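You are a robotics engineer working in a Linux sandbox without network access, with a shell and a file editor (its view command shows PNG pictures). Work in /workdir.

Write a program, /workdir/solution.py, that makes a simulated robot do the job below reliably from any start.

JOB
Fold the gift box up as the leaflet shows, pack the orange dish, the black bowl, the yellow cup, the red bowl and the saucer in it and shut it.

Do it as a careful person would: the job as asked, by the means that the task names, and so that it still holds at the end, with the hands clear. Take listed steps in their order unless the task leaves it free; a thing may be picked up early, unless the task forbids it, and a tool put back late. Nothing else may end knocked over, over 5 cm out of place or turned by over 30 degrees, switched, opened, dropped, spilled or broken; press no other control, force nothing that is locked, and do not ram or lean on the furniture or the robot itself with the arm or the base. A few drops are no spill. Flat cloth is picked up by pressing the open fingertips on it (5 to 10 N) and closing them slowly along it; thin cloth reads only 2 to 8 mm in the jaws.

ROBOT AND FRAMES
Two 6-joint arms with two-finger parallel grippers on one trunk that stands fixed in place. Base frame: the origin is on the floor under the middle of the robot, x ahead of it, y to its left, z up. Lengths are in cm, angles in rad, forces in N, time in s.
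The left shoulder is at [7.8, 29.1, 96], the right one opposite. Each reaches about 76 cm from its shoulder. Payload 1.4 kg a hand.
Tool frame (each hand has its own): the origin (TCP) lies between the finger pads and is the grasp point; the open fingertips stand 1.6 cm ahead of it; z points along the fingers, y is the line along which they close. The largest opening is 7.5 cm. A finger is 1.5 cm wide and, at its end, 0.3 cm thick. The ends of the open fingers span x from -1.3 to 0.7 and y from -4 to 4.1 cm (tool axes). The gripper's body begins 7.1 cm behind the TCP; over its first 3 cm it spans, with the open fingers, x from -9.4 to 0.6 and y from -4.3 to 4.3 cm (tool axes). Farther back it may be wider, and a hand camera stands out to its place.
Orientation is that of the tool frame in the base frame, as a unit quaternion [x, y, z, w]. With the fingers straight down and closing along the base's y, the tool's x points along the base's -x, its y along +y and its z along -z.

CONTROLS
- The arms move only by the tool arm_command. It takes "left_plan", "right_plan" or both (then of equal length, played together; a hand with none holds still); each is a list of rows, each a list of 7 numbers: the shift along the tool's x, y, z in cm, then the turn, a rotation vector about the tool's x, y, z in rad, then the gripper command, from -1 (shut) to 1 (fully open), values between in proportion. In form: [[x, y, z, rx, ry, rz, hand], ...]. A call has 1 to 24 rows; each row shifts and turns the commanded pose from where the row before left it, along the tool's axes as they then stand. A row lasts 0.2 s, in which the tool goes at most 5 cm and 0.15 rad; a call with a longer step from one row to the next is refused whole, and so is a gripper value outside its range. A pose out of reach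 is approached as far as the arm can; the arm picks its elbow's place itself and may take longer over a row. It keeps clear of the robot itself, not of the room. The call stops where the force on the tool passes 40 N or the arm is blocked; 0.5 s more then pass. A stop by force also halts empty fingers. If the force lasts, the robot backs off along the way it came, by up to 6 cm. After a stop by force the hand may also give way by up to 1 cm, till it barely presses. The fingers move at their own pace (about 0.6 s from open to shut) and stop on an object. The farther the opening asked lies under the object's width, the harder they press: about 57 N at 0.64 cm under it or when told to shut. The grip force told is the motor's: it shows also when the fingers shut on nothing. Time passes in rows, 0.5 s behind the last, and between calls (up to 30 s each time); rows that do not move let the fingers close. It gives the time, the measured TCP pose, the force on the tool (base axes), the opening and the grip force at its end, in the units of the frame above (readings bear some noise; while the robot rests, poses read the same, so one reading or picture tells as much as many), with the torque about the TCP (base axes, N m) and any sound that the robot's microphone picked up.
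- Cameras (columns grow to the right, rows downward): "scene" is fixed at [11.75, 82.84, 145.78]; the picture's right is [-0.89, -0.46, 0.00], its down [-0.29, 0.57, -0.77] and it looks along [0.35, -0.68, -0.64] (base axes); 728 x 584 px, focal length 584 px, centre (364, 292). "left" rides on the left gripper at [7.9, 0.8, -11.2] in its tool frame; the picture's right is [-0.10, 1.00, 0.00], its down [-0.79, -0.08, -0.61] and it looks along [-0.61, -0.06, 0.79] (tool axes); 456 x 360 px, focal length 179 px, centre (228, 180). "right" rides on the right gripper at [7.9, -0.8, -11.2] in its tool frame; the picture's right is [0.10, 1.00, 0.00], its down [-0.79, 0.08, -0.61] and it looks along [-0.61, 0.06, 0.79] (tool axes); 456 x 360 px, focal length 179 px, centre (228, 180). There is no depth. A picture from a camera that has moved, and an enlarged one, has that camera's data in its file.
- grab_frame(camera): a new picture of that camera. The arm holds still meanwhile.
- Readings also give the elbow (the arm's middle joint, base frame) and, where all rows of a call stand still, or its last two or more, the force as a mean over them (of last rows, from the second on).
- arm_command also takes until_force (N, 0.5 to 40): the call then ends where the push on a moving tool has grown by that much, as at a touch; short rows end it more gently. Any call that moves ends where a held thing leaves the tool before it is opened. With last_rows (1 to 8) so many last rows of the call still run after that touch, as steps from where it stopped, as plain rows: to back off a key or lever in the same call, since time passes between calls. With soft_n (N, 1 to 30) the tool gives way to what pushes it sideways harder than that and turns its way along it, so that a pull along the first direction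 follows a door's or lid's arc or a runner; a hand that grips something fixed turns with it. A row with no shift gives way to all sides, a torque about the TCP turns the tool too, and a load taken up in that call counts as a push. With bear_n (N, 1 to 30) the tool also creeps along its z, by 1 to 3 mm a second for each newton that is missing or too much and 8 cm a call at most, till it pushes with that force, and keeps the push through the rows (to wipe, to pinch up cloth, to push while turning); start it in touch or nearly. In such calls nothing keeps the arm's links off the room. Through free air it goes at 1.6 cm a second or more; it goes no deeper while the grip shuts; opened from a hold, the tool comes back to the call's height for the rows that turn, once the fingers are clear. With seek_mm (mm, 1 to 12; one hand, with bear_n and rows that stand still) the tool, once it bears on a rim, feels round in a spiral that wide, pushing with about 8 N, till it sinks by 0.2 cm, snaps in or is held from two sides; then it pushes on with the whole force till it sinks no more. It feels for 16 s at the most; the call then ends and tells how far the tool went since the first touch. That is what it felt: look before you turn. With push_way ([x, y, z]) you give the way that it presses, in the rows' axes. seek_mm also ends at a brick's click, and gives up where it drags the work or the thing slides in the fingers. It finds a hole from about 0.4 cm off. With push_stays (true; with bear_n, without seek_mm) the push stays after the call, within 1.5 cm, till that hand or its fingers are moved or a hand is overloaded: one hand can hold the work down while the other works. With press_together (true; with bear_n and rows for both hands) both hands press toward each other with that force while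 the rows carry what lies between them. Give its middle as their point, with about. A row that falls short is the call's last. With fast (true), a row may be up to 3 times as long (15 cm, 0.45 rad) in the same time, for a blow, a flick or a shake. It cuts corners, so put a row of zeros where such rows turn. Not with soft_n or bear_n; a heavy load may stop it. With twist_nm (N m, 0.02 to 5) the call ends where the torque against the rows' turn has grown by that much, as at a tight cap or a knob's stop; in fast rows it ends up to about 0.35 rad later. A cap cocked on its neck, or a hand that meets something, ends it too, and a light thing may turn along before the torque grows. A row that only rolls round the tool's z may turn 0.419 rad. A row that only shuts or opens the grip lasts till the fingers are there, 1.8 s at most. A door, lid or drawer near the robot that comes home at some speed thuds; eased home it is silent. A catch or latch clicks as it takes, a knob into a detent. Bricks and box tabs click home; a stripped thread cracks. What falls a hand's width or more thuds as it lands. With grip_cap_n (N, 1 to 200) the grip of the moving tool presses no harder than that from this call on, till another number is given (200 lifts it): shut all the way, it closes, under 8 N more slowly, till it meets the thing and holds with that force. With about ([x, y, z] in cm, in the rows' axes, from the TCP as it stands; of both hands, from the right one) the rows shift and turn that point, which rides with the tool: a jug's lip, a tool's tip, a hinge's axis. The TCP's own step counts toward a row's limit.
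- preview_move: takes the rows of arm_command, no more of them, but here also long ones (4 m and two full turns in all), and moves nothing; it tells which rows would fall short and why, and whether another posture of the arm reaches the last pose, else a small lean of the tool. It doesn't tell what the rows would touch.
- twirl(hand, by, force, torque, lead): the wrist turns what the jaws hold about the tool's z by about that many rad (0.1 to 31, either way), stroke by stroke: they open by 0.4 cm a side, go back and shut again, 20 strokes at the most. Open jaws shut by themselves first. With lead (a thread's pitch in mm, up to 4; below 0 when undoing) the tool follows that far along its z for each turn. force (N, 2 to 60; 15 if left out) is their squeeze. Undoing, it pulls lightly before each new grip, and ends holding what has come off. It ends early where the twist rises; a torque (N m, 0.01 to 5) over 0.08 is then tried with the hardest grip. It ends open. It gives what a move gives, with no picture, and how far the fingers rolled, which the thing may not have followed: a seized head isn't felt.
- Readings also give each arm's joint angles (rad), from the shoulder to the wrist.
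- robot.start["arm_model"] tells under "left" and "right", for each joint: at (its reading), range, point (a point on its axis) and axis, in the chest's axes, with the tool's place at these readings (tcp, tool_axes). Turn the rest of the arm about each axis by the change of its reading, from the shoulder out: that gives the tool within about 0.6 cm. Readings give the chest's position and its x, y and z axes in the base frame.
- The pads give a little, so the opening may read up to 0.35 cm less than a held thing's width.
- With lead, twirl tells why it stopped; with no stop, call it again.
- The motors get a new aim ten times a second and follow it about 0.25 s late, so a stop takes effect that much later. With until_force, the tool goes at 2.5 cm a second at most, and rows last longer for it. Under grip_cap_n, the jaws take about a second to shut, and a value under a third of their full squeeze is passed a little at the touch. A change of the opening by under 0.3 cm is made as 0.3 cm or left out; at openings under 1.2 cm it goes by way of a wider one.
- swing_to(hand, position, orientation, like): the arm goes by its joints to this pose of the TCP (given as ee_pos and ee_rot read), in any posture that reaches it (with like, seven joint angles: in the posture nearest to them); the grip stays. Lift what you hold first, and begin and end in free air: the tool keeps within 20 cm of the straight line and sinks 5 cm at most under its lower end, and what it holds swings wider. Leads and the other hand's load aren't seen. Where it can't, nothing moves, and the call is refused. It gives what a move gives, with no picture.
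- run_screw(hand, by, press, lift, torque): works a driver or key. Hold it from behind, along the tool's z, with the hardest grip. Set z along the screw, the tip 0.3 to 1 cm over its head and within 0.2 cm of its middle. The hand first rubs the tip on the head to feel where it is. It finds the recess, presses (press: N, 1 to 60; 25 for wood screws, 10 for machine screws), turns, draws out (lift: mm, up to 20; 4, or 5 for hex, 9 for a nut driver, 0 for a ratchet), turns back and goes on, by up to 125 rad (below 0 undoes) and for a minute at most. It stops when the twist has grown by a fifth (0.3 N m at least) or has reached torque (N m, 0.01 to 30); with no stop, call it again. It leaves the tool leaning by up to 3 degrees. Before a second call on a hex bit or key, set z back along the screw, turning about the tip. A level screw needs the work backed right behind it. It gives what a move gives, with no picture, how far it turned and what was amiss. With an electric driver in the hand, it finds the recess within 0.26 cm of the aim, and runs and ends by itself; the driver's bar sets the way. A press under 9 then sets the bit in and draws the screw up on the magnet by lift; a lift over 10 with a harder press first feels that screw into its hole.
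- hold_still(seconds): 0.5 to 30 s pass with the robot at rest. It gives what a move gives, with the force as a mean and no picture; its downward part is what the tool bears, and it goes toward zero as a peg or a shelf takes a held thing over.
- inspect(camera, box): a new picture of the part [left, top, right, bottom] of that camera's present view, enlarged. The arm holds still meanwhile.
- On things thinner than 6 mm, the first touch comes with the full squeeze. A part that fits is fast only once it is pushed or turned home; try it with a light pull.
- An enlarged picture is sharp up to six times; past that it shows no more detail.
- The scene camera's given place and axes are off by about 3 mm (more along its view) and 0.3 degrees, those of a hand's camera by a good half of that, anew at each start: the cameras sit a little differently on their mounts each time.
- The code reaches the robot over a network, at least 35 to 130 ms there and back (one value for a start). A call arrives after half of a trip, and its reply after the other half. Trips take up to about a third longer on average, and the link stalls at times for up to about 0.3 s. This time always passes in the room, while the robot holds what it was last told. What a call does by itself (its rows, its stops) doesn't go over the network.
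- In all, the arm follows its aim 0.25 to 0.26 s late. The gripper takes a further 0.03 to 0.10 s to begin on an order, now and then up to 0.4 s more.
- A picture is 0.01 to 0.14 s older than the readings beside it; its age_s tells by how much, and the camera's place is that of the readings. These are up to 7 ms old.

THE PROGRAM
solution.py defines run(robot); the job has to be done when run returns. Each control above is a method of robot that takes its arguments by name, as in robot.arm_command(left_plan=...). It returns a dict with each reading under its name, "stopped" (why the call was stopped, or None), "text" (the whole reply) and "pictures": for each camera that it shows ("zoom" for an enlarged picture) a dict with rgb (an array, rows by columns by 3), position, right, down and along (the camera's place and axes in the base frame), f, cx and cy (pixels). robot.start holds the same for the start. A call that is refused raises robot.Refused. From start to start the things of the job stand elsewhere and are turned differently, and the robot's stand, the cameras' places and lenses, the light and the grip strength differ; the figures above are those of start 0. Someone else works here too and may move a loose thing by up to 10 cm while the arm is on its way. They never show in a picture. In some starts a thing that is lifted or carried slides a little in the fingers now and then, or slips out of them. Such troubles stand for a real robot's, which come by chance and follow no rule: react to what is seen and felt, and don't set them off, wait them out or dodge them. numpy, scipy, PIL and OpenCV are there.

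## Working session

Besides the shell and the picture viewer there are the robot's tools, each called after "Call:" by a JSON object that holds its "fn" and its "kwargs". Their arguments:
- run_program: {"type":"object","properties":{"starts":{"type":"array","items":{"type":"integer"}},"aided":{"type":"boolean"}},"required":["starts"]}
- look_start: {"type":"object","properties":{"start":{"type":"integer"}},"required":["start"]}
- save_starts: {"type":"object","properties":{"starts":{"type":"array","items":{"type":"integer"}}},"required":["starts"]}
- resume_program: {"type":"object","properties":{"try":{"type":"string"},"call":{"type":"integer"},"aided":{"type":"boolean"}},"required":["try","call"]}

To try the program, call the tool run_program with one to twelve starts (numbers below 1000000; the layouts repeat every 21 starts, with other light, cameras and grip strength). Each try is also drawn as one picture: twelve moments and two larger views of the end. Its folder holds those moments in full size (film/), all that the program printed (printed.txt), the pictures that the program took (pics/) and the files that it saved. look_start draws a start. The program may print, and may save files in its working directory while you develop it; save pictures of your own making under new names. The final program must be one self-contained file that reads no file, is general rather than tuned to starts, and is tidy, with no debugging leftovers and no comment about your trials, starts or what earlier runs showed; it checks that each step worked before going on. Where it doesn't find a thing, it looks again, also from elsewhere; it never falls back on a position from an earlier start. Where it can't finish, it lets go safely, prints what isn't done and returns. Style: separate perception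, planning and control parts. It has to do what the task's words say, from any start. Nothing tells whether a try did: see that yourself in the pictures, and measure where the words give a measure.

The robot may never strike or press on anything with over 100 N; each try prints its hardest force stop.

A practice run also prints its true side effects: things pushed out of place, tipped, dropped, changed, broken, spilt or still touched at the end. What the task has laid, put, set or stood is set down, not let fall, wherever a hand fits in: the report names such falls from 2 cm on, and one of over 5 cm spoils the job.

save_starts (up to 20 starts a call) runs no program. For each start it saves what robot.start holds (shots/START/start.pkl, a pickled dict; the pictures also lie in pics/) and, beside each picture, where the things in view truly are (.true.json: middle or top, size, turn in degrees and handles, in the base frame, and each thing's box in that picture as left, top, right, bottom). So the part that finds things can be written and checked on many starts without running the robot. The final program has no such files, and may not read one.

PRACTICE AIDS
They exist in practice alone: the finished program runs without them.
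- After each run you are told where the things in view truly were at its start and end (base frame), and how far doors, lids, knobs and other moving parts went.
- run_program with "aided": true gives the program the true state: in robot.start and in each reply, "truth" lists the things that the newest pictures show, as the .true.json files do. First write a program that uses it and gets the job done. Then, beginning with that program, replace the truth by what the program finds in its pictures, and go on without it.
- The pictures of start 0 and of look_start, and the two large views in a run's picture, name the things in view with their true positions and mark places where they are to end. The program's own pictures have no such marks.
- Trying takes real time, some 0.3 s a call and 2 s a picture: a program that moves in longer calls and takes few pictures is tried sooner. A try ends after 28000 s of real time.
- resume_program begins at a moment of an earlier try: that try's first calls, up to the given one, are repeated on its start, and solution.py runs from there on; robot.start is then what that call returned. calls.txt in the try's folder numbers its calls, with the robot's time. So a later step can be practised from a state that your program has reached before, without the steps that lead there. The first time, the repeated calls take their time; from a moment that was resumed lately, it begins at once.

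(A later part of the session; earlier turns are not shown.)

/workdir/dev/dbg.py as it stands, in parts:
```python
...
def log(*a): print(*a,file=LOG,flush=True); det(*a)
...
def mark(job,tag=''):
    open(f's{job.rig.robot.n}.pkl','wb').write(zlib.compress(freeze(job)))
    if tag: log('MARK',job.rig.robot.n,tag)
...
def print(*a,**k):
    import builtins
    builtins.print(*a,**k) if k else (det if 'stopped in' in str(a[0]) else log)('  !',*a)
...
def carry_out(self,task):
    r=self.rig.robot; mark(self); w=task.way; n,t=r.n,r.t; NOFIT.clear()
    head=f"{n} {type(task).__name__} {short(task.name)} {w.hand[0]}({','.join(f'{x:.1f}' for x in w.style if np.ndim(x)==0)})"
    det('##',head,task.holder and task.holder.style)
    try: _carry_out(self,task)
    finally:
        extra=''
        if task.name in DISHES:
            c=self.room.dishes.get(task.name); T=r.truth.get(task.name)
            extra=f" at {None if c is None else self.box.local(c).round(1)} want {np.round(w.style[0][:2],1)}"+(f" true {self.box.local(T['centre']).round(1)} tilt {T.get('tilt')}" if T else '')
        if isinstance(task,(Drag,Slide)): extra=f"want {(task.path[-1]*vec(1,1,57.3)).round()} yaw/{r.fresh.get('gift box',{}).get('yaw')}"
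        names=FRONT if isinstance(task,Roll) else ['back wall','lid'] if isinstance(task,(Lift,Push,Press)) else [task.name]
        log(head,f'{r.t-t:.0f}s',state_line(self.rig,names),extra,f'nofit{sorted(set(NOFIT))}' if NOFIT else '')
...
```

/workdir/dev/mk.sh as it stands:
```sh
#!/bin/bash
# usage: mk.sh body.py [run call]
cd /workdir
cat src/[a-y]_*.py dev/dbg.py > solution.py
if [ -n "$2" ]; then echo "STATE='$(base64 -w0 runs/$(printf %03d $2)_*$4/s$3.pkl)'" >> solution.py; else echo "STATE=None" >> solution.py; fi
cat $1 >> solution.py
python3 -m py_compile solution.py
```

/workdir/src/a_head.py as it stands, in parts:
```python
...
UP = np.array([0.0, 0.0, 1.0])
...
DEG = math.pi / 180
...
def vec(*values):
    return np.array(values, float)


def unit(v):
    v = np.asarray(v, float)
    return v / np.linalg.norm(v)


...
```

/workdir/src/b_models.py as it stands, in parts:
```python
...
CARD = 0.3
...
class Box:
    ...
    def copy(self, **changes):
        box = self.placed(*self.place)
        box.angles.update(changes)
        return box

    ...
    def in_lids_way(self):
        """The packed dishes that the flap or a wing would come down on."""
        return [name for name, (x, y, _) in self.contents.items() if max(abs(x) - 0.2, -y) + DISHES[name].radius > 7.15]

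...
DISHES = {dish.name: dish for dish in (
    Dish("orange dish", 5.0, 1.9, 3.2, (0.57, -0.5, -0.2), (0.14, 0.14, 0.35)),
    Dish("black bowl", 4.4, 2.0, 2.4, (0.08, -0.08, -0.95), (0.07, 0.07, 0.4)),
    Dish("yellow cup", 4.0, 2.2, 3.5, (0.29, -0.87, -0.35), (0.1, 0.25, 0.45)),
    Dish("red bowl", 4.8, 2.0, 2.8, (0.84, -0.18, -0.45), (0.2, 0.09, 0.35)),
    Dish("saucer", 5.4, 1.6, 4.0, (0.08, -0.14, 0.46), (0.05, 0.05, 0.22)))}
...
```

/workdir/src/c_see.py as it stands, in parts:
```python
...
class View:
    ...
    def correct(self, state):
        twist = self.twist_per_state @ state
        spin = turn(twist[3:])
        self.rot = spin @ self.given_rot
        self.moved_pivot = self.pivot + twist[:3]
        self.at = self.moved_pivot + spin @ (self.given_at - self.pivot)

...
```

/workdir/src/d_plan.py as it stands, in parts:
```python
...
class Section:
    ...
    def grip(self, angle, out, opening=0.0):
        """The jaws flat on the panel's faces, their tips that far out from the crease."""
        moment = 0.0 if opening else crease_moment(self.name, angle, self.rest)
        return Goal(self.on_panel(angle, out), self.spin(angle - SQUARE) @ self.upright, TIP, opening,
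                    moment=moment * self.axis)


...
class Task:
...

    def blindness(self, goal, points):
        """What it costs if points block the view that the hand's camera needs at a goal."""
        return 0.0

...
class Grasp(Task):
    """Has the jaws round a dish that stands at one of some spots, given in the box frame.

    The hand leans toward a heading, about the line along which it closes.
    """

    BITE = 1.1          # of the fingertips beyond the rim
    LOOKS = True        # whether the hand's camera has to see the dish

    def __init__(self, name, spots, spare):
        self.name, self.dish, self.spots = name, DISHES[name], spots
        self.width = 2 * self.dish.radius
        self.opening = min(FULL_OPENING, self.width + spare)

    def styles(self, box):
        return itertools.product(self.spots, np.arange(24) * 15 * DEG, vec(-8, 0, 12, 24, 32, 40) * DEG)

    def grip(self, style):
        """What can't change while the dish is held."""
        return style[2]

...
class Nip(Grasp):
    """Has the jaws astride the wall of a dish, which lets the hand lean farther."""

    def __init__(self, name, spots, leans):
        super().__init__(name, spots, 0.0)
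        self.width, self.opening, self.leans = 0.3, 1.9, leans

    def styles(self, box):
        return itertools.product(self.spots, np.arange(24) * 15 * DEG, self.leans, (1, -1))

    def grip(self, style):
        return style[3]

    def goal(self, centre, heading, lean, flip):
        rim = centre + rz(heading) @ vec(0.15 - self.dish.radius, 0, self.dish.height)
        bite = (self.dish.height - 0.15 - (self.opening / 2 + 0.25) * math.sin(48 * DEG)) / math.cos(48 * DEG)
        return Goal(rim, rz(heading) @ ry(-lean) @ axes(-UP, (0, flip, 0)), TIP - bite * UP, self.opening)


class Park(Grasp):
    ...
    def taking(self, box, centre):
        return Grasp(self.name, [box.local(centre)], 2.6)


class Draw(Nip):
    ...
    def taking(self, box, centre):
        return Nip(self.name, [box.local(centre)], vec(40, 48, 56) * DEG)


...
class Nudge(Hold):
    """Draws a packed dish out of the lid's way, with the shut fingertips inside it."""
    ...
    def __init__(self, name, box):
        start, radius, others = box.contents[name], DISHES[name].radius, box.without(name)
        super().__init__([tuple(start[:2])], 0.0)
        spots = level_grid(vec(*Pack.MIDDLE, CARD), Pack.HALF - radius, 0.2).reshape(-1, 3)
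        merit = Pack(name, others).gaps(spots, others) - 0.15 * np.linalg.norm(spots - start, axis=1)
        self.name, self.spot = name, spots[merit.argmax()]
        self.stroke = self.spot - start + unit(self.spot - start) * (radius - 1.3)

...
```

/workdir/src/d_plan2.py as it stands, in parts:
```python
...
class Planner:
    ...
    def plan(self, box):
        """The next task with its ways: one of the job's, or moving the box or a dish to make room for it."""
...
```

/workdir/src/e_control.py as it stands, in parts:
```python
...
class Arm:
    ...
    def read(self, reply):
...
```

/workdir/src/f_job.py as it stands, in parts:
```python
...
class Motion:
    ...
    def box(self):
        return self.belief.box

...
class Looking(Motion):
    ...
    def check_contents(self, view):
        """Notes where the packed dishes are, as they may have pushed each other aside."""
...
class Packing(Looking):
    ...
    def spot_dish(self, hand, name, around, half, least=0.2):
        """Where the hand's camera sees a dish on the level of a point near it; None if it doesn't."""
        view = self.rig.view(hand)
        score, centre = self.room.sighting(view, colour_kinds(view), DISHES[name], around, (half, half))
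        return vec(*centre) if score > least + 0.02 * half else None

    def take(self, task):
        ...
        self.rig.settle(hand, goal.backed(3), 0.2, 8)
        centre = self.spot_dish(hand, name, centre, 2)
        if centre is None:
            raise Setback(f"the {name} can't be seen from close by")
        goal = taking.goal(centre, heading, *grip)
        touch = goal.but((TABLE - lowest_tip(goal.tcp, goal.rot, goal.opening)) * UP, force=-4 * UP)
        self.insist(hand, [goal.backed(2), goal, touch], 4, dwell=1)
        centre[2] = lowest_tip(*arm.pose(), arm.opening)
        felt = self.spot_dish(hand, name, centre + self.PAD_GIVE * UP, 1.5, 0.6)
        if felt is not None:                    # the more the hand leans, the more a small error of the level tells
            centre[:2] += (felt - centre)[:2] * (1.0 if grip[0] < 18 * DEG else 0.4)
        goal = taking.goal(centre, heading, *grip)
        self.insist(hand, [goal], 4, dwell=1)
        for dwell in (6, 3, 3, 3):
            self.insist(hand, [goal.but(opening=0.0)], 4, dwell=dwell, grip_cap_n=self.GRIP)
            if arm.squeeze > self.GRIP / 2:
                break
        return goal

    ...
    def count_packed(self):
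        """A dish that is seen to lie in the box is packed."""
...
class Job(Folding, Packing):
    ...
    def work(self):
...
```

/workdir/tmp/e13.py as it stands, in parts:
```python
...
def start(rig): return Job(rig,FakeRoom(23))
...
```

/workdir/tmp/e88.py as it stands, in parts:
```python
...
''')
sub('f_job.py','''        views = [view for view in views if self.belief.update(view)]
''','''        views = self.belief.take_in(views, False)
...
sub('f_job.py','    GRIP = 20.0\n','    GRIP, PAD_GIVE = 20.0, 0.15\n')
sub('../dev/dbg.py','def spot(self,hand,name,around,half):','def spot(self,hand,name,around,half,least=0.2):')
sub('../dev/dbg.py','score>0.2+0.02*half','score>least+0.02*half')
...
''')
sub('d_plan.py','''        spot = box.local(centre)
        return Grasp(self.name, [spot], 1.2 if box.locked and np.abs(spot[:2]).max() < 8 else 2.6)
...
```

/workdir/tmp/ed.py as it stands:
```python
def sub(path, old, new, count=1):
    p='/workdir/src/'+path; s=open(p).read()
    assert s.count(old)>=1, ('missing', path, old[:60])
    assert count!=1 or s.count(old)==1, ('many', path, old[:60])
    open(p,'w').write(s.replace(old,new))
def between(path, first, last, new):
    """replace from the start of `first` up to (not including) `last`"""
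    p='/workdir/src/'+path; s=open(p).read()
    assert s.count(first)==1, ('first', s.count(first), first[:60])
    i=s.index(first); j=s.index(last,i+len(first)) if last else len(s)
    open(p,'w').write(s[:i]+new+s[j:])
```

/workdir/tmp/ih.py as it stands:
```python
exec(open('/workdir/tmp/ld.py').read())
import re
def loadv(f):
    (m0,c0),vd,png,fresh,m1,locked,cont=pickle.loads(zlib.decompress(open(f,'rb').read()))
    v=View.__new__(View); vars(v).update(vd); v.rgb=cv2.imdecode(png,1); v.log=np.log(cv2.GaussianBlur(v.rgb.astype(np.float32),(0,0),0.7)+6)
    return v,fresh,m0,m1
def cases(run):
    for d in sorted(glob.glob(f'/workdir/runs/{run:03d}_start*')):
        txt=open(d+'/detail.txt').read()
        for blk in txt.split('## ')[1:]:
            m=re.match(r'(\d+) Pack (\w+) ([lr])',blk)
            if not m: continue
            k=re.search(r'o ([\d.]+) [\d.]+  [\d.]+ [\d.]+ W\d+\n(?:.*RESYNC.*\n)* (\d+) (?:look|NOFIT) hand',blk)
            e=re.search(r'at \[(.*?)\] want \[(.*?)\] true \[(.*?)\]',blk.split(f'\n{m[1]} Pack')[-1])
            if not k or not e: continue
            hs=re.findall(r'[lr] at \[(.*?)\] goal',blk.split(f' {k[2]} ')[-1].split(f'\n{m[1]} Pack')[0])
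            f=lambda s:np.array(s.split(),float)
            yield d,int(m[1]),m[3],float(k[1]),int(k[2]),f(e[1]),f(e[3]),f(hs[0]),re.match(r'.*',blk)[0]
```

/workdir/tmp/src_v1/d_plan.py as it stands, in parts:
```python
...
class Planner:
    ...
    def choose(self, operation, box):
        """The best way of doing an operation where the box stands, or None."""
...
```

```bash
cd /workdir; grep -H " Draw " runs/0[6-8]*/log.txt | cut -c6-170 | awk '{k=$1; sub(/\/.*/,"",k); if (c[k]++<3) print}' | tail -14; f=$(grep -l "571 Draw bb" runs/08*/detail.txt); echo $f; awk '/^## 571 Draw/{p=1} /^## 6[1-9]/{p=0} p' $f | cut -c1-150 | head -30
```

```text
080_start32/log.txt:622 Draw bb r(0.0,0.5,1.0) 40s 47,-0,10(e0.4)   at [ -5.5 -38.2   0. ] want [ -6.5 -37.4] true [ -5.5 -38.    1. ] tilt 0 
080_start32/log.txt:702 Draw saucer l(0.0,0.4,1.0) 32s 47,-0,9(e0.3)   at [ 5.3 45.4  0. ] want [ 5.2 45.9] true [ 5.3 45.2  0.8] tilt 0 
080_start39/log.txt:585 Draw yc r(0.0,0.1,1.0) 34s 43,2,-0(e0.4)   at None want [  3.7 -25.7] true [ 27.6 -23.2   1.1] tilt 0 
080_start39/log.txt:606 Draw yc r(0.0,0.1,1.0) 39s 43,2,-0(e0.4)   at [  3.4 -26.2  -0. ] want [  3.7 -25.7] true [  3.1 -26.2   1.1] tilt 0 
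086_start21/log.txt:901 Draw rb l(0.3,0.5,1.0) 34s 47,4,-0(e0.5)   at None want [-4.3 46.1] true [18.8 53.8  1. ] tilt 180 
086_start21/log.txt:923 Draw rb l(0.3,0.5,1.0) 34s 47,4,-0(e0.5)   at None want [-4.3 46.1] true [19. 54.  1.] tilt 180 
086_start21/log.txt:944 Draw rb l(0.3,0.5,1.0) 35s 47,4,-0(e0.5)   at None want [-4.3 46.1] true [19.3 54.   1. ] tilt 180 
086_start32/log.txt:571 Draw bb r(0.0,0.5,1.0) 39s 46,1,0(e0.5)   at None want [  0.5 -39.4] true [ 28.3 -35.9   1. ] tilt 0 
086_start32/log.txt:594 Draw bb r(0.0,0.5,1.0) 40s 46,1,0(e0.5)   at [  2.6 -41.8   0. ] want [  0.5 -39.4] true [  3.  -41.6   1. ] tilt 0 
086_start32/log.txt:674 Draw saucer l(0.3,0.4,1.0) 31s 46,1,0(e0.4)   at [-0.7 44.9  0. ] want [-1.4 44.7] true [-0.1 44.6  0.8] tilt 0 
086_start34/log.txt:553 Draw yc r(0.0,0.1,1.0) 42s 38,0,-10(e0.3)   at [ 15.4 -36.9  -0. ] want [ 15.7 -36.2] true [ 15.4 -36.6   1.1] tilt 0 
086_start36/log.txt:545 Draw bb r(0.0,0.5,1.0) 44s 46,1,-0(e0.4)   at [  4.1 -31.    0. ] want [  3.2 -30.7] true [  3.8 -30.7   1. ] tilt 0 
086_start39/log.txt:550 Draw yc r(0.0,0.1,1.0) 20s 44,1,-0(e0.4)   at [ 23.8 -20.    0. ] want [  3.3 -24.8] true [ 20.4 -16.1   1.1] tilt 0 
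087_start62/log.txt:573 Draw od r(0.5,0.4,1.0) 41s 43,1,0(e0.5)   at [-10.1 -24.6   0. ] want [-10.5 -24.7] true [ -9.6 -24.8   0.9] tilt 0 
runs/086_start32/detail.txt
## 571 Draw bb r(0.0,0.5,1.0) None
 574 spot black bowl 0.78 [ 71.9 -36.7  74. ] ([72.3, -36.2, 75.0], 0)
 577 spot black bowl 0.51 [ 72.  -36.6  74. ] ([72.3, -36.2, 75.0], 0)
   578 r at [ 23.3 -38.3   1.8] goal [ 23.5 -38.1   1.9] drot [-0.  1. -0.] F [ 1.  0. -4.] o 1.75 0.2  5.7 0.13 W7
 579 spot black bowl 0.15 [ 72.6 -37.2  74. ] ([72.2, -36.4, 75.2], 6)
   580 r at [ 23.4 -38.2   1.9] goal [ 23.5 -38.1   2. ] drot [-0.  0. -0.] F [ 1.  0. -0.] o 1.8 0.0  1.1 0.03 W1
   581 r at [ 23.7 -38.2   2.2] goal [ 23.5 -38.1   2. ] drot [-0. -0. -0.] F [-0.  0. -0.] o 0.0 0.1  0.9 0.02 W6
   587 r at [ -2.1 -39.4   1.6] goal [ -1.5 -39.4   2. ] drot [ 0.  2. -0.] F [ 0. -0. -2.] o 0.0 0.0  2.4 0.07 W4
   588 r at [ -1.8 -39.5   2. ] goal [ -2.1 -39.4   1.6] drot [-0. -1. -0.] F [ 1.  0. -3.] o 1.88 0.1  0.6 0.01 W3
 590 spot black bowl 0.00 [ 48.5 -35.3  74. ] ([74.8, -34.4, 75.0], 0)
571 Draw bb r(0.0,0.5,1.0) 39s 46,1,0(e0.5)   at None want [  0.5 -39.4] true [ 28.3 -35.9   1. ] tilt 0 
 594 look hand sh0.86/171/1 46,1,0(e0.5) bw 38/38 flap 76/77 nw 100/100 Fw 94/98
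## 594 Draw bb r(0.0,0.5,1.0) None
 597 spot black bowl 0.72 [ 74.3 -34.7  74. ] ([74.8, -34.4, 75.0], 0)
 599 spot black bowl 0.64 [ 74.4 -34.9  74. ] ([74.8, -34.4, 75.0], 0)
   600 r at [ 25.9 -35.9   1.9] goal [ 26.  -35.8   1.9] drot [-0.  1. -0.] F [ 3.  0. -6.] o 1.9 0.0  6.3 0.15 W6
 601 spot black bowl 0.34 [ 75.  -35.2  74. ] ([75.0, -34.5, 75.0], 0)
   602 r at [ 26.7 -36.    2.1] goal [ 26.6 -36.1   2. ] drot [-0.  0.  0.] F [ 3.  0. -3.] o 1.93 0.1  1.1 0.02 W11
   603 r at [ 26.9 -36.1   2.2] goal [ 26.6 -36.1   2. ] drot [ 0. -0. -0.] F [ 3.  0. -3.] o 0.35 24.0  0.8 0.02 W2
   609 r at [ -1.1 -39.7   2.3] goal [ -1.6 -39.4   2. ] drot [-1. -1.  0.] F [ 0.  1. -4.] o 0.23 18.3  3.7 0.11 W6
   610 r at [ -1.5 -39.6   2. ] goal [ -1.1 -39.7   2.3] drot [ 0.  1. -0.] F [ 0. -0. -1.] o 1.9 0.2  0.7 0.02 W3
 612 spot black bowl 0.77 [ 49.1 -40.4  74. ] ([49.5, -40.2, 75.0], 0)
594 Draw bb r(0.0,0.5,1.0) 40s 46,1,0(e0.5)   at [  2.6 -41.8   0. ] want [  0.5 -39.4] true [  3.  -41.6   1. ] tilt 0 
```

```bash
cd /workdir; cat > tmp/e89.py <<'E'
from ed import *
sub('f_job.py','''        felt = self.spot_dish(hand, name, centre + self.PAD_GIVE * UP, 1.5, 0.6)
        if felt is not None:                    # the more the hand leans, the more a small error of the level tells
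            centre[:2] += (felt - centre)[:2] * (1.0 if grip[0] < 18 * DEG else 0.4)
''','''        felt = self.spot_dish(hand, name, centre + self.PAD_GIVE * UP, 1.5, taking.IN_SIGHT)
        if felt is not None:
            centre[:2] += (felt - centre)[:2] * taking.trust(grip[0])
''')
sub('d_plan.py','''    LOOKS = True        # whether the hand's camera has to see the dish
''','''    LOOKS = True        # whether the hand's camera has to see the dish
    IN_SIGHT = 0.6      # how well it should see it between the open jaws
''')
sub('d_plan.py','''    def blindness(self, goal, points):
        parts, dish''','''    def trust(self, lean):
        """The weight of that last sighting: a leaning hand's camera sees the dish edge on."""
        return 1.0 if lean < 18 * DEG else 0.4

    def blindness(self, goal, points):
        parts, dish''')
sub('d_plan.py','''lets the hand lean farther."""

''','''lets the hand lean farther."""

    IN_SIGHT = 0.2

''')
sub('d_plan.py','''    def goal(self, centre, heading, lean, flip):
''','''    def trust(self, lean):
        return 1.0

    def goal(self, centre, heading, lean, flip):
''')
sub('../dev/dbg.py',"extra=f\" at {None if c is None","extra=f\" at {self.belief.contents.get(task.name) if c is None")
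E
cd tmp && python3 e89.py && cd .. && cat > tmp/nd.py <<'E'
exec(open('/workdir/tmp/ih.py').read())
for run,s,n,k in((87,47,695,698),(86,25,655,658)):
    _,T,job=mark(run,s,n); v,T,m0,m1=loadv(f'/workdir/runs/{run:03d}_start{s}/v{k:04d}.pkl'); job.belief.mean=m1; v.correct(m1)
    try: job.check_contents(v)
    except Changed as e: print(e)
    print({k[:3]:c.round(1) for k,c in job.belief.contents.items()},job.box.in_lids_way())
    for _ in range(6):
        t0=time.time(); task=job.planner.plan(job.box); print(task,task.way.hand,task.way.style,getattr(task,'spot',None),round(task.way.cost,1),round(time.time()-t0,1))
        if not isinstance(task,Nudge): break
        job.belief.contents[task.name]=task.spot
E
OMP_NUM_THREADS=1 python3 tmp/nd.py
```

```text
the black bowl has got into the lid's way
{'ora': array([ 3.5, -4.2,  0.3]), 'bla': array([-5.4, -5.7,  0.3]), 'yel': array([-3.8,  5.1,  0.3]), 'red': array([3.3, 4.7, 0.3]), 'sau': array([-0.5, -0.3,  0.3])} ['black bowl']
nudge the black bowl left ((np.float64(-5.41985672353595), np.float64(-5.712718538169192)), array([0.  , 0.38, 0.  ]), np.float64(4.1887902047863905)) [-4.1 -4.3  0.3] 0.4 0.3
shut the lid left (0, -1, np.float64(0.0), np.float64(-0.5759586531581288)) None 0.0 1.2
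the orange dish has got into the lid's way
{'ora': array([-5.5, -2. ,  0.3]), 'bla': array([ 3.4, -5.6,  0.3]), 'yel': array([-3.4, -5.7,  0.3]), 'red': array([ 4.7, -1.4,  0.3]), 'sau': array([-0.2, -2.5,  0.3])} ['orange dish', 'black bowl', 'yellow cup']
nudge the orange dish left ((np.float64(-5.542186839701488), np.float64(-2.0359096918438624)), array([0., 0., 0.]), np.float64(3.141592653589793)) [-3.8  2.2  0.3] 0.0 0.7
nudge the black bowl left ((np.float64(3.3573486198019697), np.float64(-5.554116513462233)), array([-0.27, -0.27,  0.  ]), np.float64(3.141592653589793)) [1.5 2.7 0.3] 0.4 0.1
nudge the yellow cup right ((np.float64(-3.4367195464894866), np.float64(-5.69363616801836)), array([0., 0., 0.]), np.float64(5.235987755982989)) [-4.3 -4.5  0.3] 0.3 0.1
shut the lid left (-3, -1, np.float64(0.0), np.float64(-0.7853981633974483)) None 0.1 1.4
```

```bash
cd /workdir; sed -i 's/Pack(name, others).gaps(spots, others) - 0.15 \*/Pack(name, others).gaps(spots, others) - 0.3 */' src/d_plan.py; cat > tmp/full2.py <<'E'
def main(job):
    orig=Job.step; done=[]
    def step(self):
        if self.rig.robot.n>1100: raise SystemError
        self.count_packed()
        if len(self.belief.contents)==5 and not done and self.doubts is None:
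            done.append(1); n=self.rig.robot.n
            front=sorted(self.belief.contents,key=lambda k:self.belief.contents[k][1])[:2]
            name=front[n%2]; start=self.belief.contents[name].copy(); r=DISHES[name].radius
            task=Nudge(name,self.box); task.spot=vec(np.sign(start[0])*(7.8-r) if n%3 else start[0],r-7.9,CARD)
            task.stroke=task.spot-start+unit(task.spot-start)*(r-1.3)
            log('SPOIL',name,start,task.spot)
            if self.planner.choose(task,self.box)<math.inf:
                self.carry_out(task); self.belief.contents[name]=start; self.planner.attempts[str(task)]=0
        return orig(self)
    Job.step=step
    job.work()
E
sed -i "s/want {np.round(w.style\[0\]\[:2\],1)}/want {np.round(getattr(task,'spot',w.style[0])[:2],1)}/" dev/dbg.py; grep -c "getattr(task,'spot'" dev/dbg.py; dev/mk.sh tmp/full2.py
```

```text
1
```

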